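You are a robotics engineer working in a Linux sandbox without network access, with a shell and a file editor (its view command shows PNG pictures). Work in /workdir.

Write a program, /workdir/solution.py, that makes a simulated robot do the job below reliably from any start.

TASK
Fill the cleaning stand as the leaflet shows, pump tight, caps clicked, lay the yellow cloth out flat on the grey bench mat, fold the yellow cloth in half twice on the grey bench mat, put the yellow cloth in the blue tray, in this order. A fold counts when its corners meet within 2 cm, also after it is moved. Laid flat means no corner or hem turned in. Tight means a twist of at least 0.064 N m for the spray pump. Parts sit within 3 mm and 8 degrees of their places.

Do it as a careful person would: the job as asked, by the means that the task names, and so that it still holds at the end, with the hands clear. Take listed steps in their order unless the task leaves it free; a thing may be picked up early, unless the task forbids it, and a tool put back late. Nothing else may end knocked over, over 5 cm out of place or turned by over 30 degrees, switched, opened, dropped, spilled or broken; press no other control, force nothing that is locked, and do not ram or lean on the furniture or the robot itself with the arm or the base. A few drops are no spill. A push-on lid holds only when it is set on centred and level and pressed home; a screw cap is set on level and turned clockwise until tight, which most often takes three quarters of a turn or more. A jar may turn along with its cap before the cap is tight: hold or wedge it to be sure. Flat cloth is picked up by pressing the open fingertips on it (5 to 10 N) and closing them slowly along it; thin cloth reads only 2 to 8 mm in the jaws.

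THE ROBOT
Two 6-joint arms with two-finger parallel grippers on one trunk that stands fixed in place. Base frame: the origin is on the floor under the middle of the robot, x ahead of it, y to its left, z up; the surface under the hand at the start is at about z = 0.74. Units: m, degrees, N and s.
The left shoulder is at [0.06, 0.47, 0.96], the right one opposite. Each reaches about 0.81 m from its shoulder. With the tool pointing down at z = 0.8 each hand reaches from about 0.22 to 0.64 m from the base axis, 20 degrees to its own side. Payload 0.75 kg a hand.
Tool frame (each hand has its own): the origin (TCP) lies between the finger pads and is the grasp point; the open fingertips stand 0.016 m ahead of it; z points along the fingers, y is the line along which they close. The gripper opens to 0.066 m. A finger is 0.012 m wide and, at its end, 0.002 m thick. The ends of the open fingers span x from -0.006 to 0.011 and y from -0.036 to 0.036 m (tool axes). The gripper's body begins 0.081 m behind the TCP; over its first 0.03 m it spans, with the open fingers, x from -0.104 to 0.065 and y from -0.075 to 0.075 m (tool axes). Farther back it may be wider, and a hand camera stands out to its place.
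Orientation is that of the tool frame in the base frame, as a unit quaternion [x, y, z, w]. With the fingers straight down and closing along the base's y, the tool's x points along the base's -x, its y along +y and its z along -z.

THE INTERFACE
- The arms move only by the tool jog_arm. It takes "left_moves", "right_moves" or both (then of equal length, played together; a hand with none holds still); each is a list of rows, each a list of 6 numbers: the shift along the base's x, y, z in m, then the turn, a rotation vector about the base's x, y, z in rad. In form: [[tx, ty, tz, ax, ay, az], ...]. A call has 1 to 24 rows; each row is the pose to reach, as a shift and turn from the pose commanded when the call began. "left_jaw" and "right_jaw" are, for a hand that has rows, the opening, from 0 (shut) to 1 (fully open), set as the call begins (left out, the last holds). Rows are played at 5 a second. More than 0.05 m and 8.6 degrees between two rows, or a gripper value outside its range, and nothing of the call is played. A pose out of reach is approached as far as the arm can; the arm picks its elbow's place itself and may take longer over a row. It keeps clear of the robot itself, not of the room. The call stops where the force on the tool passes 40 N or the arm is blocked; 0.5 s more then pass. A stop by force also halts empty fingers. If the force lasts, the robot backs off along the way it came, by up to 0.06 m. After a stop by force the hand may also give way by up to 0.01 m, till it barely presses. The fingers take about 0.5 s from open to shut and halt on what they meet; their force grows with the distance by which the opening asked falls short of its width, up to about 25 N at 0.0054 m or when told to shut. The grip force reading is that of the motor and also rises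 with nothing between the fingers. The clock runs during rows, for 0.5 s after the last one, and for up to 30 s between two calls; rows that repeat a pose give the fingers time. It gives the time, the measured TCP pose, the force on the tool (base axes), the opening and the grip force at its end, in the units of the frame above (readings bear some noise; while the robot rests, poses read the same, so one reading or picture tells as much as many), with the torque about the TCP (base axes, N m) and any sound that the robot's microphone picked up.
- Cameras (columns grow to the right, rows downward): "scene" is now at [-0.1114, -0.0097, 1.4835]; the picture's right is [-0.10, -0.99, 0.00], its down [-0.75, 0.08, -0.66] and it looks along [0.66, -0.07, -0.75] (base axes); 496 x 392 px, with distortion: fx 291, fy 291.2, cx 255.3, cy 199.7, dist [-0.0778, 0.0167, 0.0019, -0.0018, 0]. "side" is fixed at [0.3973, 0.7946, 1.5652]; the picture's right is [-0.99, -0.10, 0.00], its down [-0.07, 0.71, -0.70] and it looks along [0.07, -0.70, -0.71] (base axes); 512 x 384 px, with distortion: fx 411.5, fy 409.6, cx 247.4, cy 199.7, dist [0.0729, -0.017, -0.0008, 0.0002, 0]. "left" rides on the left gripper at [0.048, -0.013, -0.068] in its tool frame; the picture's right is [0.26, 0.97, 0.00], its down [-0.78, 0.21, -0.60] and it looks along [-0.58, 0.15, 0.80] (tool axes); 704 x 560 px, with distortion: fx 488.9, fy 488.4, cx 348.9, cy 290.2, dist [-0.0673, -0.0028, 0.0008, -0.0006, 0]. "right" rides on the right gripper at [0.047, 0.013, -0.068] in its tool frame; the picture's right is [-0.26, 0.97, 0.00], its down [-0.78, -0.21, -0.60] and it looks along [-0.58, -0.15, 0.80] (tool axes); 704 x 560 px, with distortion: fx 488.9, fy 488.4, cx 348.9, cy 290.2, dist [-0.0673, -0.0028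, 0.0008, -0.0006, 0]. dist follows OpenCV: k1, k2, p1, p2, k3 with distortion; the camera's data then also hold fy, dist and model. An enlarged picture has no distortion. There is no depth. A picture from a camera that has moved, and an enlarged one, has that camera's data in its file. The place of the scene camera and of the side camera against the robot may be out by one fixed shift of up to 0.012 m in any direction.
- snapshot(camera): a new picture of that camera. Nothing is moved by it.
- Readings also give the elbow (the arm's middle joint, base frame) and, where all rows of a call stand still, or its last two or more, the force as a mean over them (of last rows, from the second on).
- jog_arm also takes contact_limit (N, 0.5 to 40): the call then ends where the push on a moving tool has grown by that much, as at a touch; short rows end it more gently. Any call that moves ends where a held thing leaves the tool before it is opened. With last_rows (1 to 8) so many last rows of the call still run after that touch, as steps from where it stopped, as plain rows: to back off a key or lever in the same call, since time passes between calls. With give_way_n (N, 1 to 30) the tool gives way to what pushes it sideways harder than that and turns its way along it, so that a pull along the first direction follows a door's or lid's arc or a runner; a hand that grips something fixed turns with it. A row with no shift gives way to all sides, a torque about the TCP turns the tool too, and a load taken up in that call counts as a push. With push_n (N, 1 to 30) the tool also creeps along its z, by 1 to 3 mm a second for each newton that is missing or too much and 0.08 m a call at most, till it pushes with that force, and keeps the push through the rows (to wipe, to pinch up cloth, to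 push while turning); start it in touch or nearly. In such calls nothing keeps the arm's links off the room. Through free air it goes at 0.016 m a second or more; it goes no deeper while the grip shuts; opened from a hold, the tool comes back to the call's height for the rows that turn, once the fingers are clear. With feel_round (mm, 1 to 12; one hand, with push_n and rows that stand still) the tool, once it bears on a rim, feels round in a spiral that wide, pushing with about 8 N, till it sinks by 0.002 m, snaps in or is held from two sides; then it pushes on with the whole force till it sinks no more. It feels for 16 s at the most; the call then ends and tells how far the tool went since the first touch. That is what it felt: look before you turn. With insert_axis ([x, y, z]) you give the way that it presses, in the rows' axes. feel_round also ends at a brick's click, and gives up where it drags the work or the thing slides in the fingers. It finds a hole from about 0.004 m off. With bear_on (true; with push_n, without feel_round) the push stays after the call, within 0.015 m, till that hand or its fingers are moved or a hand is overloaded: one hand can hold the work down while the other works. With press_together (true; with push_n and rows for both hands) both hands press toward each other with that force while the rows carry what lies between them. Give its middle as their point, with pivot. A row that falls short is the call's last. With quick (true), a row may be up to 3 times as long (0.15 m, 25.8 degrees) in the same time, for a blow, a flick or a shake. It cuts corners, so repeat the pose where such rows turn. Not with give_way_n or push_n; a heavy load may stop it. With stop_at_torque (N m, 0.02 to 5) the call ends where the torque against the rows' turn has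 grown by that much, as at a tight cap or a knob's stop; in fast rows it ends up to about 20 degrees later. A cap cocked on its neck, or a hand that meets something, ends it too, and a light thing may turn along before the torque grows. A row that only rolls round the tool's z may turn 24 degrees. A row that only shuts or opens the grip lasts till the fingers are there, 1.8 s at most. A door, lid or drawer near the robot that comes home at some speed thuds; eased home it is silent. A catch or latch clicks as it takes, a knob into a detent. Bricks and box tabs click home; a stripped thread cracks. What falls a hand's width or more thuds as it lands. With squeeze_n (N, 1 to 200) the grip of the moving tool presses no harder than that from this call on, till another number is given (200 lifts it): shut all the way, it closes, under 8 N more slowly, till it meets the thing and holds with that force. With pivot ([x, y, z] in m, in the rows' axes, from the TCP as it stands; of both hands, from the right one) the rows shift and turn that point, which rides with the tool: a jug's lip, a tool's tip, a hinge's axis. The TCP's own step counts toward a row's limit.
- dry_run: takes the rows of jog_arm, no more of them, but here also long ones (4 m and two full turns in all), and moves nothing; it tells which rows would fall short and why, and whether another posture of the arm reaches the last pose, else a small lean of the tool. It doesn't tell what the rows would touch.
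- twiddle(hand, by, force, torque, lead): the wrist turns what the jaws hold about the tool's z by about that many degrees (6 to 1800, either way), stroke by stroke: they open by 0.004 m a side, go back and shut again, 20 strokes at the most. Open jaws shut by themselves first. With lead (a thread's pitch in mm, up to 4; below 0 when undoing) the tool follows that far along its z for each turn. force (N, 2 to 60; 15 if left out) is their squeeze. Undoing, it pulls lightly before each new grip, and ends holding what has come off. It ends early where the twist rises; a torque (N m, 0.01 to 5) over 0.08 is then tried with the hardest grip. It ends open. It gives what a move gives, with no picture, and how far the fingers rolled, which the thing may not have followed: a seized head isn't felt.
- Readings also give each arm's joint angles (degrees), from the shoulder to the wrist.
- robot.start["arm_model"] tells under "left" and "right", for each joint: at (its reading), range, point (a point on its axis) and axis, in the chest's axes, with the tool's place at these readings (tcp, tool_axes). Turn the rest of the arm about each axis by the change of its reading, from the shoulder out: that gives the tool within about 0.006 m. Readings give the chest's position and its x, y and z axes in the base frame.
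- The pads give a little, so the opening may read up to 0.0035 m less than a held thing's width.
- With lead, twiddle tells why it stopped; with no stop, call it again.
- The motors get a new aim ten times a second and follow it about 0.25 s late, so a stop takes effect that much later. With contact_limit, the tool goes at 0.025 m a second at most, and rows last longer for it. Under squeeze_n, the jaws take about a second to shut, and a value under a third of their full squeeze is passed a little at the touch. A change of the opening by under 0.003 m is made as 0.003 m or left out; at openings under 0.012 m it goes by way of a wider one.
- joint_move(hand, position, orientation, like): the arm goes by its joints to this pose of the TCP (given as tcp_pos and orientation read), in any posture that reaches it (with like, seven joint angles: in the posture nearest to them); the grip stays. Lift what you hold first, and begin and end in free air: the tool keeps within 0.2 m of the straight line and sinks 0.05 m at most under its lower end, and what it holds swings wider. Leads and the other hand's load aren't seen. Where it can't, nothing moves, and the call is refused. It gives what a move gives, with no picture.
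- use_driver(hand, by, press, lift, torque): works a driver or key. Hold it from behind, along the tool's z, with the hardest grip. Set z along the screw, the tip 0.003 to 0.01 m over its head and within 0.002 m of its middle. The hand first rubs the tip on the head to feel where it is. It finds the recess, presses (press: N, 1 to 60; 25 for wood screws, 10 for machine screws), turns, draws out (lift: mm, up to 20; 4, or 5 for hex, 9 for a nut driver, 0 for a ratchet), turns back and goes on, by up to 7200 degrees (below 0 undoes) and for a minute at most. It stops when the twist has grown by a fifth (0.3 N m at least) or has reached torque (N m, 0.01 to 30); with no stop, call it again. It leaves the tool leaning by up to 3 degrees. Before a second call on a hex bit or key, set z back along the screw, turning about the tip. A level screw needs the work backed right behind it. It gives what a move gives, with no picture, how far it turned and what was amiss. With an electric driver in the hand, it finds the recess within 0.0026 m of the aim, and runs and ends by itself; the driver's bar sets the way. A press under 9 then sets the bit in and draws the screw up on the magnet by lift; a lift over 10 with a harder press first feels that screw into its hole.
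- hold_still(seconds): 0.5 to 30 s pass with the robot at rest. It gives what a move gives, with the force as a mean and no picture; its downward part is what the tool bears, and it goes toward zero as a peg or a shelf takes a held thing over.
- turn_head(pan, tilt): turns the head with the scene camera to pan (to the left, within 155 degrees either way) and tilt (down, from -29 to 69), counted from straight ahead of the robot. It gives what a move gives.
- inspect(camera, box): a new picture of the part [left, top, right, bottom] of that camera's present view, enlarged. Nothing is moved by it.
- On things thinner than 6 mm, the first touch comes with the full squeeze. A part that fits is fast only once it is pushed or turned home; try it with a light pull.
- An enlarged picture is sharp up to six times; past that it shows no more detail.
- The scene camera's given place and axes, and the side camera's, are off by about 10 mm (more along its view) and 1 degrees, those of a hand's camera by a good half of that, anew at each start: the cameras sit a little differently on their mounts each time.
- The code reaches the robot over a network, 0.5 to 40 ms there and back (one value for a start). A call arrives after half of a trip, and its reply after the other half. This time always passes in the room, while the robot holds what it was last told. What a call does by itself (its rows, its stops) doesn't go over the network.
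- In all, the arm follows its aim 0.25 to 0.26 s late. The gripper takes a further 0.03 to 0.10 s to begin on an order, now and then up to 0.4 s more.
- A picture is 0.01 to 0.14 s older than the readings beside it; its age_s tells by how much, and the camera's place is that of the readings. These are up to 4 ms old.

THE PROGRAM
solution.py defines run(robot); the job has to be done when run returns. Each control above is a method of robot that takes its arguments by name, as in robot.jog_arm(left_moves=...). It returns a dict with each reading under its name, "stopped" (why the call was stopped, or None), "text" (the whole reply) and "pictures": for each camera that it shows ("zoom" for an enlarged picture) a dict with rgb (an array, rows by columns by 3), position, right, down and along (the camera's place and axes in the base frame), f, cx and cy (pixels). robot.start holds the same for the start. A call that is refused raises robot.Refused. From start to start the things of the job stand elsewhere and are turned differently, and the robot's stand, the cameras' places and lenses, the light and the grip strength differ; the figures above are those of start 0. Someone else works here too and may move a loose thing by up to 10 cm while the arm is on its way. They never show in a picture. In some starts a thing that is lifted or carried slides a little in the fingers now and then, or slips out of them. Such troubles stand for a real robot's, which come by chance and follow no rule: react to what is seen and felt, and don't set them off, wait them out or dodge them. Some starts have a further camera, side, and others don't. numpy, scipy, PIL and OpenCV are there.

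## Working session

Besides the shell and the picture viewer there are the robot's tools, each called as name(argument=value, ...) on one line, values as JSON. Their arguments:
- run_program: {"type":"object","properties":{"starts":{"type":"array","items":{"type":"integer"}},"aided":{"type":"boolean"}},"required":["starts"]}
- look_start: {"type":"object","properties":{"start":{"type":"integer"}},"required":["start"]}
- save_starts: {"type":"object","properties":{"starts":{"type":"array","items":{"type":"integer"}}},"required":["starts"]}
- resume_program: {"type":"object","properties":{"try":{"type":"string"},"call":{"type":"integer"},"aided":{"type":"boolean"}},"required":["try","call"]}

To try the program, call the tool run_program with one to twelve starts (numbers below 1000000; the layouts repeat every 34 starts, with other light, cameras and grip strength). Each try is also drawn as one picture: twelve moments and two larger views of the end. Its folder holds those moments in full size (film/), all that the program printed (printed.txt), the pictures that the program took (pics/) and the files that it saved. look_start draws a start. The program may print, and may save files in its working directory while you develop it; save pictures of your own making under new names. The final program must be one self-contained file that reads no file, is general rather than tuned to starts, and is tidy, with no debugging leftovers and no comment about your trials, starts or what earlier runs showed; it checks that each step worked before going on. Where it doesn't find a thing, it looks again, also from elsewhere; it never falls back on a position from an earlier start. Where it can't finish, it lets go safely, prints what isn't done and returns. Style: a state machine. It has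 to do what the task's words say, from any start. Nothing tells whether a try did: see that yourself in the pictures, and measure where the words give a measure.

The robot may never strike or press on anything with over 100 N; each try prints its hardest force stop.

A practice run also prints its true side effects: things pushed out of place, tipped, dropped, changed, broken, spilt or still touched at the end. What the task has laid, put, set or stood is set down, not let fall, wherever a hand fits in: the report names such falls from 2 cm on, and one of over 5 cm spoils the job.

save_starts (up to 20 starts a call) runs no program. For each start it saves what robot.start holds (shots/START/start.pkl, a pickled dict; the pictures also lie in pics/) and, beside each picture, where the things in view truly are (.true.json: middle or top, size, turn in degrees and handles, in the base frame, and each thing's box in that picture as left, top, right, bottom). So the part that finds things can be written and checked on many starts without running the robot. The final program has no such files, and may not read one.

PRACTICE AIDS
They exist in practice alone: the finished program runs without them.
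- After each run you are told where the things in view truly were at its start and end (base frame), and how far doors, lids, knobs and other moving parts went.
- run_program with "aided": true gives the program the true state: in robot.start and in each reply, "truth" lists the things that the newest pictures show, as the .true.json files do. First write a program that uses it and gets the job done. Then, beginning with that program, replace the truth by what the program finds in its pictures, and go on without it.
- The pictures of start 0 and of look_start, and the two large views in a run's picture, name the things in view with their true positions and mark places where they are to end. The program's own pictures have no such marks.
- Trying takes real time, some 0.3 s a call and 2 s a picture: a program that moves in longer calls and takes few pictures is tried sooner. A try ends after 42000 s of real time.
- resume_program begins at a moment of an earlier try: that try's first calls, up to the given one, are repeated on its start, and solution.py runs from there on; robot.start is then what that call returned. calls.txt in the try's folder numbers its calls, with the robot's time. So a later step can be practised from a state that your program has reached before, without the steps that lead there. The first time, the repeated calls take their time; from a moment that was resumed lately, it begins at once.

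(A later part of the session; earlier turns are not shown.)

```bash
cd /workdir; for s in 71 38 8 25 1 15 10; do echo == $s; cut -c1-150 runs/013_start$s/notes.txt | awk '/STATE tighten/{p=1} /STATE fetch blue/{p=0} p' | grep "TRUE twist\|screwed\|Trouble\|OVERDO\|twisted\| at \[\|braced" | sed 's/TRUE twist//' | awk '/braced/{b=$0; sub(/.*braced/,"",b); next} /twisted/{t=$0; sub(/.*twisted/,"",t); next} /Tz/{print $0, "| B" b, "| T" t; next} {print}' | cut -c1-230 | head -40; done
```

```text
== 71
[70 117s]   at [-0.18  0.07 -0.93]
[75 129s]    Tz 0.11 lag 0.44 pump -81.0 bottle -95.0 rel 14.0 z 0.807 0.787 tilt 4 4 | B 0 [-1.18 -2.41  0.19] [1.2 6.5 5.2] 0.0213 | T 40 0 [-2.75 -5.14 -2.39] [4.  2.8 5.5] 0.0213
[80 142s]   at [-0.55  1.8  -0.42]
[85 158s]    Tz 0.16 lag 0.47 pump -47.0 bottle -168.0 rel 121.0 z 0.805 0.787 tilt 3 3 | B 0 [-1.78 -3.98 -1.2 ] [-4.9  8.4  3.4] 0.0213 | T 40 0 [-1.5  -3.69 -1.64] [7.  3.9 8.5] 0.0213
[90 162s]   screwed False 4.917566951552654
[95 176s]   at [-1.18  1.54 -1.93]
[99 185s]    Tz 0.02 lag 0.00 pump 147.0 bottle 174.0 rel -27.0 z 0.804 0.787 tilt 3 3 | B 0 [-1.06 -5.33  2.19] [-3.1  8.3  3.8] 0.0217 | T 20 1 [-2.77 -3.62  0.71] [1.9 0.6 1.9] 0.0217
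[102 190s]    Tz -0.02 lag 0.00 pump 147.0 bottle 175.0 rel -28.0 z 0.804 0.787 tilt 4 4 | B 20 [-2.64 -4.6   0.98] [-8.7 12.5 -0.5] 0.0217 | T 27 2 [-2.22  6.44  1.93] [1.4 0.1 1.2] 0.0152
[108 193s]   screwed True 7.338605759472427
[108 193s] OVERDO
[112 202s]   at [-0.03  1.55 -1.05]
[116 212s]    Tz -0.03 lag 0.00 pump 135.0 bottle 162.0 rel -27.0 z 0.804 0.787 tilt 4 4 | B 0 [-0.99 -3.48  1.15] [-3.  13.9  5.4] 0.0213 | T 24 1 [-8.69 10.24  0.95] [3.8 0.  2.3] 0.0
[116 212s] Trouble in tighten: the pump has slipped out of the fingers.
== 38
[56 80s]   at [-0.53  0.83 -1.93]
[61 91s]    Tz 0.09 lag 0.49 pump 160.0 bottle -53.0 rel -147.0 z 0.807 0.787 tilt 4 4 | B 0 [-0.76 -2.06 -0.13] [6.8 4.4 6.7] 0.0212 | T 40 0 [-2.58 -4.39 -2.69] [3.1 4.  3.5] 0.0214
[66 104s]   at [-0.73 -0.49  1.4 ]
[70 112s]    Tz -0.03 lag 0.00 pump 20.0 bottle -61.0 rel 81.0 z 0.806 0.787 tilt 4 4 | B 0 [-1.34 -2.76 -3.22] [4.6 4.4 6. ] 0.0214 | T 17 1 [-4.8  -3.73 -2.82] [ 3.6 -1.6  1. ] 0.0214
[73 119s]    Tz 0.06 lag 1.28 pump -167.0 bottle -65.0 rel -102.0 z 0.807 0.789 tilt 4 5 | B 17 [-4.36 -4.17 -2.65] [-10.  10.  -3.] 0.0214 | T 40 0 [-2.67 -3.92  0.29] [-13.6  11.7  -3.3] 0.0212
[79 123s]   screwed False 5.044108114314216
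[84 139s]   at [0.24 1.1  1.09]
[88 145s]    Tz -0.06 lag 0.00 pump 147.0 bottle -56.0 rel -157.0 z 0.807 0.79 tilt 5 5 | B 0 [-0.92 -2.99 -0.61] [11.5  3.1  7.9] 0.0214 | T 7 1 [-1.9  -5.76  1.99] [-16.5   8.   -0.9] 0.0214
[91 148s]    Tz 0.0 lag 0.00 pump 127.0 bottle -58.0 rel -175.0 z 0.808 0.791 tilt 6 6 | B 7 [-2.25 -7.87  4.16] [-13.7  12.2  -3. ] 0.0212 | T 12 2 [-4.68 -9.17  3.17] [-11.3   5.6  -1.6] 0.0212
[97 152s]   screwed True 6.885341153480051
[97 152s] OVERDO
[100 157s]   at [-0.24 -0.03  1.  ]
[104 162s]    Tz 0.02 lag 0.00 pump 150.0 bottle -36.0 rel -174.0 z 0.803 0.786 tilt 1 1 | B 0 [-2.87 -5.43 -0.96] [3.8 9.5 5.6] 0.0237 | T 7 1 [-17.21 -24.73 -17.81] [11.8 -6.3  1.4] 0.0
[104 162s] Trouble in tighten: the pump has slipped out of the fingers.
== 8
[58 85s]   at [1.54 1.13 0.98]
[63 99s]    Tz 0.27 lag 1.25 pump -84.0 bottle 111.0 rel 165.0 z 0.807 0.787 tilt 3 3 | B 0 [-2.9  -3.47 -3.25] [5.2 3.5 6.8] 0.0216 | T 40 0 [-4.18 -3.44 -5.38] [5.  4.4 4. ] 0.0213
[68 111s]   at [0.19 0.27 2.58]
[72 115s]    Tz -0.07 lag 0.00 pump -72.0 bottle 124.0 rel 164.0 z 0.808 0.788 tilt 6 6 | B 0 [-3.3  -2.87 -5.67] [-0.1  7.2  5.2] 0.0238 | T 2 1 [-4.09 -3.49 -5.8 ] [-5.6  3.5 -1. ] 0.0246
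[75 118s]    Tz 0.01 lag 0.00 pump -78.0 bottle 118.0 rel 164.0 z 0.809 0.789 tilt 4 4 | B 2 [-3.86 -3.73 -5.37] [-4.4 10.2 -3.2] 0.0246 | T 6 2 [-2.32 -3.82 -3.77] [ 5.  -2.6  1.4] 0.0243
[81 122s]   screwed True 2.9343682845549557
[84 126s]   at [-0.57  0.48  2.87]
[88 130s]    Tz -0.1 lag 0.00 pump -75.0 bottle 121.0 rel 164.0 z 0.808 0.788 tilt 5 5 | B 0 [-1.61 -4.2  -5.68] [2.1 5.6 6.3] 0.0238 | T 3 1 [-2.82 -3.39 -5.34] [-7.9  4.3 -2.1] 0.0246
[91 137s]    Tz -0.12 lag 0.00 pump -168.0 bottle 90.0 rel 102.0 z 0.81 0.79 tilt 7 7 | B 3 [-3.05 -3.95 -5.06] [ 5.1  6.3 -2.4] 0.0251 | T 22 1 [-6.52 -0.4   1.32] [11.4 -4.9  5.3] 0.0167
[94 141s]    Tz -0.08 lag 0.00 pump -176.0 bottle 90.0 rel 94.0 z 0.81 0.79 tilt 7 7 | B 22 [-5.25 -0.02  0.67] [ 3.1  7.6 13.8] 0.0159 | T 31 1 [5.27 8.   1.57] [-5.   2.3 -0.4] 0.0
[94 141s] Trouble in tighten: the pump has slipped out of the fingers.
[103 155s]   at [-0.93  1.39  3.16]
[107 158s]    Tz -0.02 lag 0.00 pump -166.0 bottle 89.0 rel 105.0 z 0.807 0.787 tilt 5 5 | B 0 [-2.64 -7.16 -4.32] [-6.6 14.2  3.7] 0.0238 | T 1 1 [-1.93 -6.01 -3.97] [-6.   5.2 -1.6] 0.0235
[111 168s]    Tz -0.03 lag 1.44 pump -150.0 bottle 90.0 rel 120.0 z 0.806 0.786 tilt 1 1 | B 1 [-2.15 -8.   -3.62] [ 8.7  6.5 -1.1] 0.0232 | T 40 0 [-14.03 -22.31 -10.06] [11.7 -9.8 -2.2] 0.0
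[111 168s] Trouble in tighten: the pump has slipped out of the fingers.
[121 184s]   at [1.28 0.92 1.87]
[125 188s]    Tz -0.08 lag 0.00 pump -165.0 bottle 82.0 rel 113.0 z 0.807 0.787 tilt 4 4 | B 0 [-2.22 -2.41 -3.  ] [7.7 6.4 6.6] 0.0216 | T 2 1 [-2.16 -2.29 -2.22] [-7.   4.5 -2.6] 0.0213
[129 200s]    Tz 0.22 lag 2.44 pump -114.0 bottle 82.0 rel 164.0 z 0.805 0.787 tilt 4 4 | B 2 [-2.5  -2.97 -2.11] [ 3.5  9.6 -4.2] 0.0213 | T 40 0 [-2.79 -4.91 -1.85] [17.3 -0.1  3.4] 0.0213
[134 212s]   at [-3.04  3.09 -9.48]
[134 212s] Trouble in tighten: the fingers did not get round the spray pump.
[143 226s]   at [1.18 0.82 1.45]
[147 231s]    Tz -0.04 lag 0.00 pump -151.0 bottle 62.0 rel 147.0 z 0.805 0.787 tilt 5 5 | B 0 [-2.   -2.47 -1.87] [ 3.5 10.7  5.6] 0.0216 | T 4 1 [-2.7  -4.39 -0.84] [-6.7  6.  -1.1] 0.0216
[150 237s]    Tz -0.09 lag 0.00 pump 173.0 bottle 60.0 rel 113.0 z 0.805 0.788 tilt 6 6 | B 4 [-2.78 -4.85 -0.68] [ 5.6  8.  -3.4] 0.0216 | T 18 1 [-12.55  -4.05   1.19] [-7.9  5.2 -1. ] 0.0154
[153 241s]    Tz -0.11 lag 0.00 pump 173.0 bottle 60.0 rel 113.0 z 0.804 0.787 tilt 5 5 | B 18 [-10.89  -4.65   0.75] [ 2.6  9.1 11.7] 0.0154 | T 25 2 [-5.16  9.34  1.35] [-7.5  4.5 -1.7] 0.0
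[153 241s] Trouble in tighten: the pump has slipped out of the fingers.
[162 254s]   at [2.22 0.12 2.04]
[166 257s]    Tz -0.06 lag 0.00 pump 174.0 bottle 61.0 rel 113.0 z 0.805 0.788 tilt 5 5 | B 0 [-4.8  -5.35 -3.53] [13.   2.8  7.1] 0.0238 | T 1 1 [-3.67 -3.8  -3.52] [-1.6  2.5 -1.7] 0.0251
[169 262s]    Tz 0.02 lag 0.00 pump 173.0 bottle 60.0 rel 113.0 z 0.803 0.786 tilt 0 0 | B 1 [-5.27 -6.35 -2.8 ] [-2.3 13.1 -4.3] 0.0246 | T 13 1 [-13.84 -22.4    5.33] [ 4.4 -4.2  0.9] 0.0
[169 262s] Trouble in tighten: the pump has slipped out of the fingers.
== 25
[71 119s]   at [ 0.13 -0.89  1.18]
[75 124s]    Tz 0.06 lag 0.18 pump 144.0 bottle -61.0 rel -155.0 z 0.811 0.788 tilt 5 5 | B 0 [-1.2  -3.74 -1.63] [0.8 5.4 5.1] 0.0211 | T 11 0 [-7.4  -8.46 -5.4 ] [-4.8  7.3 -0.8] 0.0211
[79 130s]   at [-0.23  0.08 -0.17]
[83 136s]    Tz -0.03 lag 0.31 pump 54.0 bottle -60.0 rel 114.0 z 0.809 0.787 tilt 5 5 | B 0 [-1.67 -3.25 -0.35] [2.9 4.7 5.6] 0.0211 | T 11 0 [-5.45 -9.48 -0.93] [16.5 -8.5  8.6] 0.0214
[87 142s]   at [-1.27 -0.92  0.62]
[91 147s]    Tz 0.07 lag 0.14 pump -36.0 bottle -60.0 rel 24.0 z 0.808 0.787 tilt 4 4 | B 0 [-1.03 -2.68 -1.44] [7.6 1.1 6.1] 0.0211 | T 11 0 [-5.89 -8.89 -2.04] [-17.7  15.6   0.4] 0.0214
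[95 154s]   at [-2.1   0.05  1.23]
[99 159s]    Tz 0.03 lag 0.45 pump -125.0 bottle -60.0 rel -65.0 z 0.807 0.787 tilt 3 3 | B 0 [-1.25 -3.42 -1.58] [-16.7  19.    2.3] 0.0211 | T 11 0 [-5.08 -8.62 -2.12] [-17.8  15.9  -0.4] 0.0211
[103 165s]   at [ 1.67 -0.15  1.29]
[107 170s]    Tz 0.01 lag 0.17 pump 144.0 bottle -60.0 rel -156.0 z 0.806 0.787 tilt 5 5 | B 0 [-2.68 -3.36 -1.72] [2.2 5.4 6.5] 0.0211 | T 11 0 [-5.78 -8.98 -2.3 ] [-17.4  16.    0.2] 0.0214
[112 174s]   screwed False 3.5504927281372334
[115 179s]   at [-0.39 -0.27  0.49]
[119 183s]    Tz -0.05 lag 0.00 pump 145.0 bottle -57.0 rel -158.0 z 0.811 0.792 tilt 4 4 | B 0 [-3.43 -5.67 -0.18] [-15.2  19.5   1.6] 0.0214 | T 1 1 [-2.93 -5.75  4.63] [-21.1  18.2  -1.3] 0.0214
[122 188s]    Tz 0.12 lag 1.26 pump 48.0 bottle -65.0 rel 113.0 z 0.808 0.789 tilt 5 5 | B 1 [-4.04 -8.27  3.8 ] [17.  -4.8  6.1] 0.0216 | T 13 0 [-2.13 -8.03  3.28] [-8.1 12.3 -1.2] 0.0214
[126 194s]   at [ -1.63   5.91 -12.25]
[126 194s] Trouble in tighten: the fingers did not get round the spray pump.
[135 207s]   at [0.98 0.95 1.24]
[139 210s]    Tz 0.01 lag 0.00 pump 51.0 bottle -60.0 rel 111.0 z 0.811 0.793 tilt 7 7 | B 0 [-2.73 -6.   -3.2 ] [22.7 -7.8  8.1] 0.024 | T 1 1 [-3.58 -8.86  1.75] [-20.   16.1  -0.7] 0.024
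[142 212s]    Tz -0.1 lag 0.00 pump 50.0 bottle -57.0 rel 107.0 z 0.807 0.789 tilt 7 7 | B 1 [-4.89 -8.56 -3.99] [23.  -9.8  6. ] 0.024 | T 2 2 [-6.05 -7.28 -1.26] [-22.4  19.4  -2. ] 0.0223
[148 216s]   screwed True 5.485872259205604
== 1
[68 99s]   at [0.9  1.08 0.53]
[73 112s]    Tz 0.08 lag 0.76 pump -42.0 bottle -160.0 rel 118.0 z 0.807 0.787 tilt 4 4 | B 0 [-1.09 -1.64 -1.25] [0.4 6.9 3.9] 0.0211 | T 41 0 [-1.43 -3.42 -3.66] [6.6 3.8 3.4] 0.0211
[78 124s]   at [0.7  1.67 1.56]
[83 141s]    Tz 0.14 lag 0.95 pump -8.0 bottle 38.0 rel -46.0 z 0.806 0.787 tilt 3 3 | B 0 [-1.58 -1.12 -3.33] [-0.6  8.3  5.9] 0.021 | T 41 0 [-1.62 -2.75 -3.08] [14.1  4.2 10.3] 0.0211
[88 144s]   screwed False 4.343635980352145
[93 158s]   at [0.18 0.12 1.74]
[98 174s]    Tz -0.09 lag 0.00 pump 42.0 bottle -38.0 rel 80.0 z 0.804 0.787 tilt 3 3 | B 0 [-1.07 -0.81 -2.93] [7.9 7.5 6.5] 0.021 | T 38 1 [-1.09 -3.23 -2.26] [11.3 -2.8  1.7] 0.021
[101 176s]    Tz -0.04 lag 0.00 pump 37.0 bottle -43.0 rel 80.0 z 0.804 0.787 tilt 3 3 | B 38 [-1.43 -3.11 -2.  ] [17.7  4.7  2.3] 0.021 | T 39 2 [-1.29 -2.59 -2.  ] [ 4.8 -0.9  1. ] 0.021
[107 180s]   screwed True 6.034487139293332
== 15
[58 89s]   at [-0.38 -0.05 -2.61]
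[63 102s]    Tz 0.09 lag 0.68 pump 129.0 bottle 53.0 rel 76.0 z 0.807 0.787 tilt 4 4 | B 0 [-0.97 -2.59  2.73] [17.1 -1.2  9.3] 0.0211 | T 40 0 [-3.22 -4.54  0.23] [-0.8  5.4  3.5] 0.0215
[68 115s]   at [0.8  0.48 2.36]
[73 134s]    Tz 0.11 lag 0.59 pump 163.0 bottle -113.0 rel -84.0 z 0.806 0.787 tilt 3 3 | B 0 [-1.72 -0.53 -4.49] [-4.8  9.6  3.4] 0.0215 | T 40 0 [-3.15 -3.89 -3.17] [7.6 1.7 8.6] 0.0211
[78 137s]   screwed False 4.402006889294374
[83 152s]   at [-0.08 -0.73 -0.25]
[88 168s]    Tz 0.15 lag 0.90 pump -142.0 bottle -177.0 rel 35.0 z 0.804 0.787 tilt 3 3 | B 0 [-1.86 -2.36 -0.19] [8.  3.  6.2] 0.0215 | T 40 0 [-4.67 -4.24 -1.95] [12.1  1.5  7.8] 0.0215
[93 181s]   at [0.47 1.49 1.98]
[97 184s]    Tz -0.02 lag 0.00 pump -153.0 bottle 172.0 rel 35.0 z 0.804 0.787 tilt 4 4 | B 0 [-2.07 -3.14 -4.23] [3.2 7.8 5.4] 0.0249 | T 2 1 [-1.41 -2.17 -4.29] [ 5.8 -3.7  2. ] 0.0253
[100 186s]    Tz 0.01 lag 0.00 pump -145.0 bottle 179.0 rel 36.0 z 0.804 0.787 tilt 4 4 | B 2 [-1.82 -2.69 -4.14] [-6.9 12.3 -4. ] 0.0253 | T 3 2 [-2.06 -3.55 -3.84] [ 7.3 -4.4  1.3] 0.025
[106 190s]   screwed True 6.241142128320831
== 10
[58 86s]   at [ 1.27 -0.22  2.49]
[62 94s]    Tz 0.06 lag 0.30 pump -105.0 bottle 100.0 rel 155.0 z 0.808 0.787 tilt 4 4 | B 0 [-3.57 -3.69 -3.48] [22.3 -8.6  8.7] 0.021 | T 22 0 [-3.95 -2.97 -4.47] [-17.2  17.5   0.4] 0.021
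[67 102s]   at [ 0.06 -0.85  2.68]
[71 114s]    Tz 0.1 lag 0.52 pump 76.0 bottle 1.0 rel 75.0 z 0.808 0.787 tilt 4 4 | B 0 [-2.76 -3.34 -4.13] [4.  4.7 4.6] 0.021 | T 22 0 [-3.54 -3.66 -4.23] [ 9.  -0.9  7.1] 0.021
[76 123s]   at [ 0.35 -0.59  2.99]
[80 126s]    Tz 0.01 lag 0.00 pump 44.0 bottle -30.0 rel 74.0 z 0.808 0.787 tilt 5 5 | B 0 [-2.1  -2.05 -5.57] [11.   0.6  5. ] 0.024 | T 2 1 [-3.84 -5.07 -5.11] [-0.6 -0.4  0.7] 0.024
[83 128s]    Tz -0.03 lag 0.00 pump 47.0 bottle -28.0 rel 75.0 z 0.808 0.787 tilt 5 5 | B 2 [-4.16 -5.65 -5.31] [-6.1  9.1 -4.8] 0.024 | T 3 2 [-4.68 -6.47 -5.27] [11.4 -7.9  2.9] 0.0245
[89 133s]   screwed True 3.094591117123624
[92 137s]   at [ 1.26 -1.29  3.27]
[96 140s]    Tz 0.0 lag 0.00 pump 16.0 bottle -59.0 rel 75.0 z 0.808 0.787 tilt 5 5 | B 0 [-3.25 -2.1  -5.34] [-12.2  17.1   0.5] 0.024 | T 2 1 [-4.87 -5.62 -5.26] [ 3.1 -0.9  0.3] 0.0238
[99 143s]    Tz 0.01 lag 0.00 pump 8.0 bottle -64.0 rel 72.0 z 0.807 0.786 tilt 2 2 | B 2 [-5.55 -5.77 -4.96] [-9.3 13.  -7.3] 0.024 | T 5 2 [-12.92 -17.34  -2.82] [ 3.5 -2.6  1.8] 0.0
[99 143s] Trouble in tighten: the pump has slipped out of the fingers.
[108 156s]   at [-0.9   0.52 -5.51]
[112 164s]    Tz 0.05 lag 0.41 pump -176.0 bottle -62.0 rel -114.0 z 0.806 0.787 tilt 5 5 | B 0 [-1.78 -4.82  5.22] [15.7  1.3  8. ] 0.0215 | T 24 0 [-3.35 -5.91  2.56] [21.3 -4.6  7.5] 0.0213
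[117 174s]   at [ 0.29 -0.28  2.55]
[121 178s]    Tz -0.03 lag 0.00 pump -166.0 bottle -51.0 rel -115.0 z 0.805 0.786 tilt 1 1 | B 0 [-2.84 -4.11 -3.99] [17. -1.  9.] 0.0253 | T 4 1 [-17.5  -21.85  -6.59] [ 8.2 -5.3  0.9] 0.0
[121 178s] Trouble in tighten: the pump has slipped out of the fingers.
[130 191s]   at [ 0.67 -0.51  3.34]
[134 194s]    Tz 0.02 lag 0.00 pump -156.0 bottle -41.0 rel -115.0 z 0.806 0.787 tilt 3 3 | B 0 [-1.31 -1.15 -4.47] [24.3 -2.6  7.2] 0.024 | T 1 1 [-2.29 -3.05 -4.51] [ 5.6 -5.1  0.9] 0.024
[137 197s]    Tz -0.01 lag 0.00 pump -162.0 bottle -47.0 rel -115.0 z 0.805 0.786 tilt 0 0 | B 1 [-2.85 -3.72 -4.32] [-9.3 15.9 -8.7] 0.0245 | T 4 2 [-13.99 -21.59   2.29] [ 6.5 -6.5  3.6] 0.0
[137 197s] Trouble in tighten: the pump has slipped out of the fingers.
[146 210s]   at [1.   0.22 2.7 ]
[150 213s]    Tz -0.01 lag 0.00 pump -163.0 bottle -48.0 rel -115.0 z 0.806 0.787 tilt 3 3 | B 0 [-1.91 -3.02 -4.04] [25.5 -4.7  8.6] 0.024 | T 1 1 [-3.07 -4.26 -4.18] [11.6 -7.9  2.8] 0.0238
[153 216s]    Tz -0.01 lag 0.00 pump -159.0 bottle -44.0 rel -115.0 z 0.805 0.786 tilt 0 0 | B 1 [-3.28 -4.98 -3.97] [19.  -2.3  0.1] 0.024 | T 5 2 [-15.27 -24.68   0.72] [12.7 -8.8  0.7] 0.0
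[153 216s] Trouble in tighten: the pump has slipped out of the fingers.
[162 229s]   at [ 0.62 -0.44  3.32]
[166 232s]    Tz -0.06 lag 0.00 pump -163.0 bottle -48.0 rel -115.0 z 0.806 0.787 tilt 4 4 | B 0 [-1.8  -2.7  -5.23] [20.4 -2.9  8.9] 0.024 | T 1 1 [-2.69 -4.48 -5.25] [ 4.5 -2.7  0.3] 0.0238
[169 235s]    Tz 0.0 lag 0.00 pump -170.0 bottle -53.0 rel -117.0 z 0.805 0.786 tilt 0 0 | B 1 [-3.45 -5.2  -4.44] [-14.7  20.8  -9.4] 0.024 | T 4 2 [-14.91 -23.98  -0.52] [12.4 -9.   1. ] 0.0
[169 235s] Trouble in tighten: the pump has slipped out of the fingers.
```

```bash
cd /workdir; cat parts/p55_things.py | head -80; cat parts/p70_plan.py
```

```text
# ---------------------------------------------------------------- the things of the job

class Rest:
    """A way in which a thing may rest on the table, with the spots of colour that it then shows.

    A spot is (x, y, z, radius, colour) in mm, before the thing is turned to one of its yaws; the
    radius brings the spot round to the side that faces the camera. Blanks are spots just beside
    the thing, which lack its first colour.
    """

    def __init__(self, pose, spots, blanks, yaws=(0,)):
        self.pose, self.spots, self.yaws = pose, spots, np.array(yaws) * DEG
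        self.blanks = [(x, y, *spots[0][2:]) for x, y in blanks]


def around(reach):
    return [(reach, 0), (-reach, 0), (0, reach), (0, -reach)]


def standing(shape, bands, foot=0):
    spots = [(0, 0, foot + z, radius, colour) for radius, z, colour in bands]
    return Rest(Pose(UP * foot * MM, np.eye(3)), spots, around(shape.radius / MM + 12))


def in_block(shape, bands):
    return standing(shape, bands, HOLE_FLOOR / MM)


def upside_down(shape, bands):
    return Rest(Pose(UP * shape.height, rot_y(np.pi)), standing(shape, bands).spots, around(shape.radius / MM + 12))


def lying(shape, bands, pitch=0):
    R = rot_y((90 + pitch) * DEG)
    lowest = (shape.profile[:, 1] * R[2, 2] - shape.profile[:, 0] * np.cos(pitch * DEG)).min()
    pose = Pose([-bands[0][1] * MM, 0, -lowest], R)
    spots = [(*(pose.world(UP * z * MM) / MM), 0, colour) for _, z, colour in bands]
    return Rest(pose, spots, around(shape.radius / MM + 12)[2:], range(0, 360, 10))


def head_down(shape, bands):
    return lying(shape, bands, 4)


class Part:
    """A loose part: its shape, its bands of colour as (radius, height, colour), and its rests, the likeliest first.

    Each grip is (height on the part, distance ahead of the TCP) in mm; only the first serves for mounting it.
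    """

    def __init__(self, shape, bands, rests, grips, squeeze):
        self.shape, self.bands, self.squeeze = shape, bands, squeeze
        self.rests = [rest(shape, bands) for rest in rests]
        self.grips = np.array(grips) * MM
        self.skin = shape.skin()


class Grip:
    """A hold on a part, with the fingers leaning off its axis; held is the part's pose in the tool's axes."""

    def __init__(self, name, lean, height, ahead, aside=0.003):
        self.name, self.part, self.height = name, PARTS[name], height
        self.width = 2 * self.part.shape.radius_at(height)
        R = rot_y(np.pi + lean)
        self.held = Pose([aside, 0, ahead] - R[:, 2] * height, R)

    def opening(self, gap):
        return min(self.width + gap, JAW_SPAN)


HOLE_FLOOR = 4 * MM
PARTS = {
    "dust blower": Part(
        Turned([(14.3, 0), (14.8, 1), (14.8, 21.4), (20, 32.4), (22.8, 43.6), (21.8, 55.4), (15.6, 67.4),
                (6.4, 76.5), (5.4, 78.4), (4.7, 86.1), (2.4, 92.2), (1.6, 118)], [(5.4, 78.4)]),
        [(22, 48, "orange"), (14.8, 12, "orange"), (12, 70, "orange"), (4, 86, "dark")],
        (standing, lying), grips=[(46, 7)], squeeze=10),
    "dust brush": Part(
        Turned([(6.7, 0), (6.7, 84.4), (8.3, 99.4), (8, 106.2), (4.2, 110)], [(6.7, 70), (6.7, 84.4)]),
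        [(6.7, 40, "red"), (6.7, 60, "red"), (8, 98, "dark")],
# ---------------------------------------------------------------- planning grips and routes

HOVER = Pose([0.018, 0, -0.06], np.eye(3))
PICKING_GAPS, LEAVING_GAPS = (0.02, 0.008), (0.009,)
LEAST_ROOM, GOOD_ROOM = 0.0005, 0.012


def posture_cost(hand, pose):
    """How awkward the arm's posture is, counted like degrees of lean."""
    q = inverse(hand, pose) / DEG
    return abs(q[5]) / 20 + abs(q[3]) / 8 + max(0, 36 - q[2]) * 0.7 + max(0, q[4] - 105)


def pulled_in(hand, pose):
    """The pose, brought toward the shoulder if the arm falls short of it."""
    inward = unit((SHOULDER[hand] - pose.p) * [1, 1, 0])
    for shift in np.arange(0, 0.15, 0.005):
        if inverse(hand, pose.shifted(inward * shift))[2] > 20 * DEG:
            break
    return pose.shifted(inward * shift)


class Stance:
    """A tool pose round a part, with the gap that the open fingers leave, and what it costs."""

    def __init__(self, cost, tool=None, gap=0.0):
        self.cost, self.tool, self.gap = cost, tool, gap


class Transfer:
    """A way to take a part from one pose to another."""

    def __init__(self, cost, hand, grip, pick, place):
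        self.cost, self.hand, self.grip, self.pick, self.place = cost + pick.cost + place.cost, hand, grip, pick, place


def grips_between(name, start, end, mounting):
    """The grips, with their costs, that may serve to take a part from one pose to the other."""
    part, upright = PARTS[name], [abs(pose.R[2, 2]) > 0.7 for pose in (start, end)]
    if all(upright):
        leans = [(abs(lean) * (1 if lean >= 0 else 1.5), lean) for lean in range(-40, 41, 5)]
    elif any(upright):
        leans = [(abs(size - 46) + 12 * (lean > 0), lean) for size in range(38, 71, 8) for lean in (-size, size)]
    else:
        leans = [(abs(size - 90), lean) for size in (66, 90, 110) for lean in (-size, size)]
    grips = []
    for k, (height, ahead) in enumerate(part.grips[:1 if mounting else None]):
        if not all(upright):
            ahead = max(ahead, 0.018 - part.shape.radius_at(height))
        grips += [(cost + 15 * k, Grip(name, lean * DEG, height, ahead)) for cost, lean in leans]
    return sorted(grips, key=lambda pair: pair[0])


class Planner:
    """Finds grips and routes that the arms can reach and that keep clear of the things."""

    def __init__(self, bench):
        self.bench = bench

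    def stance(self, hand, grip, pose, gaps, rise, worst=np.inf, base=None):
        """The best stance round the axis of a part at that pose, which has to go up or down by rise there."""
        if abs(pose.R[2, 2]) > 0.7:
            rolls = [(0, roll) for roll in np.arange(0, 360, 12) * DEG]
        else:
            upward = bearing(pose.R.T @ UP * np.sign(-grip.held.R[2, 0]))
            rolls = [(abs(off) * 0.7, upward + off * DEG) for off in (-30, -15, 0, 15, 30)]
        tools = [(cost, pose * Pose(np.zeros(3), rot_z(roll)) * grip.held.inverse()) for cost, roll in rolls]
        tools = [(cost + posture_cost(hand, tool), tool) for cost, tool in tools if tool.R[2, 2] < -0.3 and all(
            within_reach(hand, near) for near in (tool, tool.shifted(UP * rise), tool * HOVER))]
        best, ignore = Stance(worst), [grip.name, base]
        for (cost, tool), gap in itertools.product(sorted(tools, key=lambda pair: pair[0]), gaps):
            cost += (gaps[0] - gap) / MM
            if cost < best.cost:
                room = GOOD_ROOM
                for near in (tool, tool.toward(tool * HOVER, 0.4), tool * HOVER, tool.shifted(UP * rise)):
                    room = room if room < LEAST_ROOM else min(room, self.bench.arm_room(hand, near, grip.opening(gap), ignore))
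                cost += 30 * (1 - room / GOOD_ROOM) + 40 * (room < 0.003)
                if room >= LEAST_ROOM and cost < best.cost:
                    best = Stance(cost, tool, gap)
        return best

    def transfer(self, name, start, end, rise, worst=np.inf):
        """The best single transfer of a part between two poses, or None; it has a rise where it is mounted."""
        best, base = None, MOUNTS[name][0] if rise and MOUNTS[name][0] in PARTS else None
        for (cost, grip), hand in itertools.product(grips_between(name, start, end, rise > 0), HANDS):
            limit = (best.cost if best else worst) - cost
            if limit > 0:
                place = self.stance(hand, grip, end, LEAVING_GAPS, rise + 0.025, limit, base)
                pick = place.tool and self.stance(hand, grip, start, PICKING_GAPS, 0.03, limit - place.cost)
                if pick and pick.tool:
                    best = Transfer(cost, hand, grip, pick, place)
        return best

    def free_spots(self, name):
        """Roomy places on the mat that both hands reach, the nearest to the stand first."""
        bench = self.bench
        cells = CELLS[::8, ::8][ndimage.binary_erosion(bench.mat & (bench.heap == 0), iterations=10)[::8, ::8]]
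        cells = cells[(bench.room(cells + UP * 0.02, [name]) > 0.055) & (cells[:, 0] > 0.27)]
        far = np.max([length((cells - SHOULDER[hand])[:, :2]) for hand in HANDS], 0)
        return cells[np.argsort(far + 0.3 * length(cells - bench.things["stand"].pose.p))]

    def relay(self, name, start, end, rise):
        """The first of two transfers by way of a free spot on the mat, or None."""
        rest, best = PARTS[name].rests[0 if name != "dust brush" else 1], None
        for spot in self.free_spots(name)[:40:4]:
            for yaw in rest.yaws[::4]:
                between = Pose(spot, rot_z(yaw)) * rest.pose
                second = self.transfer(name, between, end, rise, best.cost if best else np.inf)
                first = second and self.transfer(name, start, between, 0, best.cost - second.cost if best else np.inf)
                if first:
                    first.cost += second.cost
                    best = first
            if best and best.cost < 70:
                break
        return best

    def route(self, hand, start, goal, width, load=None, step=0.04):
        """Poses that go up as far as is needed, across, and down to the goal; load is the grip on a part."""
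        cargo = load.held.world(load.part.skin) if load else np.zeros((0, 3))
        ignore, lowest = [load.name] if load else [], np.r_[cargo, finger_skin(width)]

        def room(pose):
            own = self.bench.arm_room(hand, pose, width, ignore)
            return min(own, self.bench.room(pose.world(cargo), ignore).min(), pose.world(cargo)[:, 2].min() - TABLE) if load else own

        at_ends = [min(room(pose), 0.016) - 0.003 for pose in (start, goal)]
        for level in np.arange(0.02, 0.3, 0.02):
            tops = [pulled_in(hand, pose.shifted(UP * max(0, TABLE + level - pose.world(lowest)[:, 2].min())))
                    for pose in (start, goal)]
            if any(room(pose) < least for end, top, least in zip((start, goal), tops, at_ends)
                   for pose in straight(hand, end, top, 0.015)):
                continue
            for way in (straight, by_joints):
                probes = way(hand, *tops, 0.015)
                if all(within_reach(hand, pose, 10 * DEG) for pose in probes) and all(
                        room(pose) > min(0.016, *(least + 0.4 * length(pose.p - end.p) for end, least in zip((start, goal), at_ends)))
                        for pose in probes):
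                    legs = [straight(hand, start, tops[0], 0.03), way(hand, *tops, step), straight(hand, tops[1], goal, 0.03)]
                    return [leg for leg, (a, b) in zip(legs, ((start, tops[0]), tops, (tops[1], goal)))
                            if leg is legs[1] or length(a.p - b.p) > 0.002]
        raise Trouble(f"the {hand} hand finds no clear route")
```

```bash
cd /workdir/runs/013_start10; ls img | head -60 | tr '\n' ' '; python3 ../../dev/mont.py /workdir/out/a.png 4 400 img/0063.png img/0072.png img/0081.png img/0084.png img/0097.png img/0100.png img/0113.png img/0122.png
```

```text
0004.png 0005.png 0006.png 0008.png 0009.png 0011.png 0012.png 0014.png 0015.png 0017.png 0018.png 0020.png 0021.png 0023.png 0024.png 0025.png 0028.png 0033.png 0034.png 0039.png 0040.png 0043.png 0048.png 0049.png 0054.png 0055.png 0057.png 0062.png 0071.png 0080.png 0083.png 0088.png 0089.png 0091.png 0096.png 0099.png 0103.png 0104.png 0105.png 0107.png 0112.png 0121.png 0125.png 0126.png 0127.png 0129.png 0134.png 0137.png 0141.png 0142.png 0143.png 0145.png 0150.png 0153.png 0157.png 0158.png 0159.png 0161.png 0166.png 0169.png [ WARN:0@0.010] global loadsave.cpp:275 findDecoder imread_('img/0063.png'): can't open/read file: check file path/integrity
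[ WARN:0@0.010] global loadsave.cpp:275 findDecoder imread_('img/0072.png'): can't open/read file: check file path/integrity
[ WARN:0@0.010] global loadsave.cpp:275 findDecoder imread_('img/0081.png'): can't open/read file: check file path/integrity
[ WARN:0@0.010] global loadsave.cpp:275 findDecoder imread_('img/0084.png'): can't open/read file: check file path/integrity
[ WARN:0@0.010] global loadsave.cpp:275 findDecoder imread_('img/0097.png'): can't open/read file: check file path/integrity
[ WARN:0@0.010] global loadsave.cpp:275 findDecoder imread_('img/0100.png'): can't open/read file: check file path/integrity
[ WARN:0@0.010] global loadsave.cpp:275 findDecoder imread_('img/0113.png'): can't open/read file: check file path/integrity
[ WARN:0@0.010] global loadsave.cpp:275 findDecoder imread_('img/0122.png'): can't open/read file: check file path/integrity
Traceback (most recent call last):
  File "/workdir/runs/013_start10/../../dev/mont.py", line 15, in <module>
    cv2.imwrite(out,mont([cv2.imread(f) for f in fs],cols,w,[f[-26:-4] for f in fs]))
                    ~~~~^^^^^^^^^^^^^^^^^^^^^^^^^^^^^^^^^^^^^^^^^^^^^^^^^^^^^^^^^^^^
  File "/workdir/runs/013_start10/../../dev/mont.py", line 4, in mont
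    h=int(max(i.shape[0]*w/i.shape[1] for i in ims))
          ~~~^^^^^^^^^^^^^^^^^^^^^^^^^^^^^^^^^^^^^^
  File "/workdir/runs/013_start10/../../dev/mont.py", line 4, in <genexpr>
    h=int(max(i.shape[0]*w/i.shape[1] for i in ims))
              ^^^^^^^
AttributeError: 'NoneType' object has no attribute 'shape'
```

```bash
cd /workdir; sed -n 80,128p parts/p55_things.py; cd runs/013_start10; python3 ../../dev/mont.py /workdir/out/a.png 4 480 img/0062.png img/0071.png img/0080.png img/0083.png img/0096.png img/0099.png img/0112.png img/0089.png
```

```text
        [(6.7, 40, "red"), (6.7, 60, "red"), (8, 98, "dark")],
        (in_block, lying), grips=[(60, 6)], squeeze=18),
    "green cap": Part(
        Turned([(12.6, 0), (12.6, 15), (11.8, 16)], [(11.8, 16)], 1.5),
        [(0, 15, "green"), (12.6, 7, "green")],
        (standing, lying, upside_down), grips=[(9.5, 11)], squeeze=20),
    "blue cap": Part(
        Turned([(11, 0), (11, 19.1), (9.5, 21.5)], [(9.5, 21.5)], 1.5),
        [(0, 20, "blue"), (11, 9, "blue")],
        (standing, lying, upside_down), grips=[(12.5, 10)], squeeze=20),
    "spray bottle": Part(
        Turned([(15.8, 0), (16.8, 1), (16.8, 61.2), (16.6, 63.6), (14.4, 68.4), (8.5, 71.8), (8.5, 81.6)],
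               [(16.8, 25.4), (16.8, 59.2), (6.2, 81.6)]),
        [(16.8, 34, "navy"), (16.8, 52, "navy"), (13, 69, "white")],
        (standing, lying), grips=[(48, 5)], squeeze=15),
    "spray pump": Part(
        Turned([(1.3, 0), (1.3, 45), (3.6, 48.5), (3.6, 58.5), (11.2, 58.5), (11.2, 70.5), (9, 72), (9, 76),
                (6.6, 76.5), (6.6, 88.5)], spacing=1.5),
        [(11.2, 66, "black"), (11.2, 61, "black"), (6.6, 83, "white")],
        (head_down,), grips=[(64.5, 10), (84, 12.5)], squeeze=20),
    "swab tube": Part(
        Turned([(11.7, 0), (12.2, 0.7), (12.2, 66.8), (10.8, 67.8), (10.8, 75)], [(12.2, 29.2), (12.2, 59)]),
        [(0, 75, "white"), (12.2, 14, "dim")],
        (standing, lying), grips=[(52, 6)], squeeze=15),
}

# Where each part goes, in the leaflet's order: on what, how high on it, and the height of the rim that it passes.
MOUNTS = {"spray bottle": ("stand", 4, 26.5), "spray pump": ("spray bottle", 20, 81.6),
          "blue cap": ("spray pump", 71, 88.5), "dust brush": ("stand", 4, 26.5), "swab tube": ("stand", 4, 26.5),
          "green cap": ("swab tube", 66.5, 75), "dust blower": ("stand", 4, 26.5)}
HOLES = {"spray bottle": (-62.3, 4.4, 17.5), "dust brush": (-14, 4.4, 7.2),
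         "swab tube": (22, 4.4, 12.4), "dust blower": (68.2, 4.4, 15.3)}
UNTURNED = Pose(np.zeros(3), np.eye(3))
FIXTURES = {
    "stand": (Slab((200, 67, 26.5), 5, list(HOLES.values())),
              Rest(UNTURNED, [(x, y, 26, 0, "dark") for x in range(-90, 91, 36) for y in (-20, 0, 25)],
                   [(x, y) for x in (-80, 0, 80) for y in (-70, 45)] + [(x, y) for x in (-114, 114) for y in (-15, 15)],
                   range(-126, -53, 3))),
    "block": (Slab((110, 48, 24), 4),
              Rest(UNTURNED, [(x, y, 22, 0, "wood") for x in (-46, 0, 46) for y in (-16, 16)],
                   [(x, y) for x in (-40, 40) for y in (-50, 50)] + [(-70, 0), (70, 0)], range(-180, 0, 5))),
    "tray": (Tray((210, 210, 22), 14, spacing=6),
             Rest(UNTURNED, [(x, y, 14, 0, "blue") for x in (-88, 0, 88) for y in (-88, 0, 88)],
                  around(124), range(-45, 45, 5))),
}
POST, POST_PLACE = Turned([(11, 0), (11, 64)]), np.array([30, 0, 0]) * MM
LEAFLET, LEAFLET_LEAN = Slab((282, 420, 4), 0, spacing=12), 20 * DEG
```

View /workdir/out/a.png

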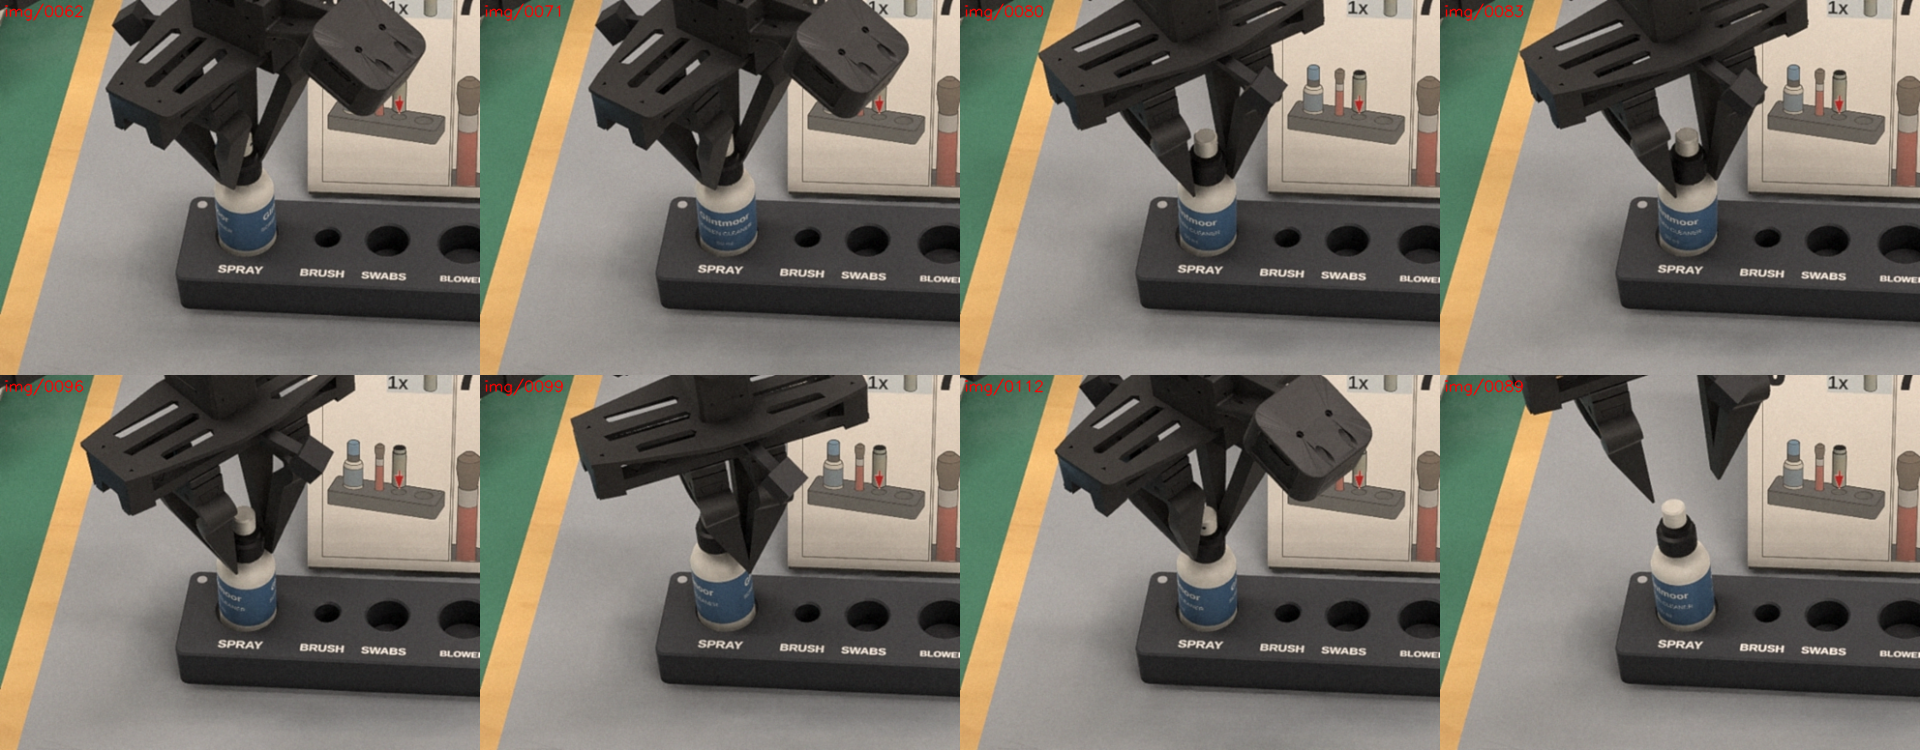

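```bash
cd /workdir/dev; cat > t_tz.py <<'E'
from dv import *
L=read_log('/workdir/runs/013_start15')
for n in list(range(56,104)):
    name,e=L[n]
    if 'left_wrist_torque' in e: print(n,name,len(e['args'].get('left_moves',[])),e['args'].get('left_jaw',''),e['left_wrist_torque'],e['left_contact_force'],e['left_grip_width'],e['left_grasp_force'],[k for k in e if 'mean' in k], e['left_joint angles'][-1])
print(L[60][1]['text'][:900])
E
python3 t_tz.py
```

```text
56 jog_arm 8 0.5515151515151515 [0.06, 0.32, 0.09] [3.8, -1.6, 5.8] 0.0362 0.0 [] 161.6
58 jog_arm 5  [0.18, 0.28, 0.01] [17.1, -7.7, -1.6] 0.0362 0.0 [] 160.9
59 jog_arm 2 0.0 [0.02, 0.35, 0.03] [12.7, -6.6, -0.5] 0.0213 18.0 ['left_mean force', 'right_mean force'] 160.8
60 jog_arm 2  [0.4, 0.12, -0.04] [17.1, -1.2, 9.3] 0.0211 17.6 [] 161.3
61 jog_arm 24  [0.32, 0.16, 0.01] [12.4, -1.1, 7.0] 0.0215 19.2 [] -29.9
62 jog_arm 16  [0.23, -0.17, 0.09] [-0.8, 5.4, 3.5] 0.0215 18.5 [] -157.8
64 jog_arm 1  [-0.09, 0.16, 0.1] [-2.8, 0.3, -6.3] 0.0215 18.7 [] -159.3
65 jog_arm 1 0.5515151515151515 [-0.14, -0.16, 0.08] [0.5, -0.6, -7.0] 0.0364 0.1 ['left_mean force', 'right_mean force'] -159.6
66 jog_arm 24  [-0.12, -0.26, -0.05] [2.5, -1.0, -5.6] 0.0364 0.1 [] 25.0
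67 jog_arm 17  [-0.02, -0.23, -0.04] [-9.7, 5.0, 0.2] 0.0364 0.1 [] 160.5
68 jog_arm 3  [0.07, 0.32, 0.04] [2.8, -1.8, 4.7] 0.0364 0.0 [] 160.8
69 jog_arm 2 0.0 [0.06, 0.08, 0.01] [-1.2, 0.6, 4.4] 0.0213 17.7 ['left_mean force', 'right_mean force'] 160.8
70 jog_arm 2  [0.0, -0.44, 0.03] [-4.8, 9.6, 3.4] 0.0215 18.1 [] 161.3
71 jog_arm 24  [0.33, 0.11, 0.05] [7.3, 3.3, 6.9] 0.0213 17.2 [] -30.1
72 jog_arm 16  [0.47, 0.08, 0.11] [7.6, 1.7, 8.6] 0.0211 17.4 [] -157.9
74 jog_arm 1  [-0.17, -0.25, -0.02] [-17.5, 7.0, 0.0] 0.0211 17.4 [] -159.4
75 jog_arm 1 0.5515151515151515 [-0.03, -0.3, -0.03] [-14.4, 6.1, 1.1] 0.0362 0.2 ['left_mean force', 'right_mean force'] -159.5
76 jog_arm 5  [-0.1, -0.28, -0.04] [-20.0, 8.2, -2.1] 0.0362 0.0 [] -160.3
79 jog_arm 24 0.5515151515151515 [0.18, 0.17, -0.03] [-2.0, 1.0, 2.2] 0.0362 0.0 [] -11.9
80 jog_arm 24 0.5515151515151515 [-0.07, -0.22, -0.07] [-13.4, 6.6, -2.1] 0.0362 0.2 [] 136.8
81 jog_arm 5 0.5515151515151515 [0.03, 0.08, -0.06] [2.1, -0.9, 1.6] 0.0362 0.0 [] 161.5
83 jog_arm 5  [0.15, 0.25, -0.02] [18.4, -9.3, -3.6] 0.0362 0.1 [] 160.8
84 jog_arm 2 0.0 [0.16, 0.14, 0.01] [15.9, -7.7, -0.5] 0.0215 18.2 ['left_mean force', 'right_mean force'] 160.8
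85 jog_arm 2  [0.31, 0.03, 0.0] [8.0, 3.0, 6.2] 0.0215 18.4 [] 161.3
86 jog_arm 24  [0.1, -0.16, 0.14] [-7.8, 11.0, 0.7] 0.0215 18.1 [] -29.8
87 jog_arm 16  [0.54, 0.14, 0.15] [12.1, 1.5, 7.8] 0.0215 18.5 [] -157.6
89 jog_arm 1  [0.17, 0.31, 0.0] [2.0, -2.8, -6.3] 0.0213 17.6 [] -159.4
90 jog_arm 1 0.5515151515151515 [0.06, 0.3, 0.06] [6.7, -3.7, -4.8] 0.0363 0.0 ['left_mean force', 'right_mean force'] -159.4
91 jog_arm 24  [0.2, 0.3, -0.01] [15.0, -7.0, -2.2] 0.0363 0.0 [] 16.8
92 jog_arm 18  [0.12, 0.3, -0.01] [0.3, -0.9, 4.3] 0.0363 0.1 [] 160.8
93 jog_arm 3  [-0.09, -0.02, -0.01] [-0.1, -1.4, 3.1] 0.0363 0.0 [] 160.9
94 jog_arm 2 0.0 [0.03, -0.04, 0.02] [-2.3, 2.0, 3.8] 0.025 17.7 ['left_mean force', 'right_mean force'] 160.8
95 jog_arm 2  [0.13, -0.19, 0.05] [3.2, 7.8, 5.4] 0.0249 17.6 [] 161.7
96 jog_arm 24  [0.13, 0.17, -0.02] [5.8, -3.7, 2.0] 0.0253 18.5 [] 145.8
98 jog_arm 2  [0.03, -0.55, -0.01] [-6.9, 12.3, -4.0] 0.0253 18.8 [] 146.2
99 jog_arm 24  [0.13, 0.3, 0.01] [7.3, -4.4, 1.3] 0.025 18.1 [] 143.0
101 jog_arm 1  [-0.14, -0.03, 0.04] [-8.8, 1.6, -0.4] 0.025 18.0 [] 136.9
102 jog_arm 1 0.5515151515151515 [-0.21, -0.2, 0.06] [-10.5, 3.7, -1.8] 0.0362 0.1 ['left_mean force', 'right_mean force'] 136.5
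103 jog_arm 5  [-0.23, -0.25, -0.01] [-2.9, 2.5, -6.0] 0.0362 0.2 [] 138.1
t: 91.3
left_tcp_pos: [0.548, 0.2533, 0.842]
left_orientation: [0.921, -0.387, 0.01, -0.036]
left_contact_force: [17.1, -1.2, 9.3]
left_wrist_torque: [0.4, 0.12, -0.04]
left_grip_width: 0.0211
left_grasp_force: 17.6
left_joint angles: [25.5, 42.6, 0.0, 66.7, -4.4, 69.7, 161.3]
left_elbow: [0.2829, 0.364, 1.14]
right_tcp_pos: [0.242, -0.522, 1.0505]
right_orientation: [-0.003, 1.0, -0.003, -0.004]
right_contact_force: [-0.1, 0.0, -0.4]
right_wrist_torque: [0.01, -0.01, 0.02]
right_grip_width: 0.066
right_grasp_force: 0.1
right_joint angles: [-15.4, -32.2, 0.0, 121.3, -0.5, 91.3, -15.8]
right_elbow: [-0.0459, -0.4411, 1.2459]
left joints allow a turn about the tool's z of: [330.0, -10.0]
chest position: [-0.0002, -0.0001, 0.9601]
chest axes: [[1.0, 0.0, 0.0002], [0.0, 1.0, 0.0], [-0.0002, 0.0, 1.0]]
head pan, tilt: [3.0, 50.1]
```

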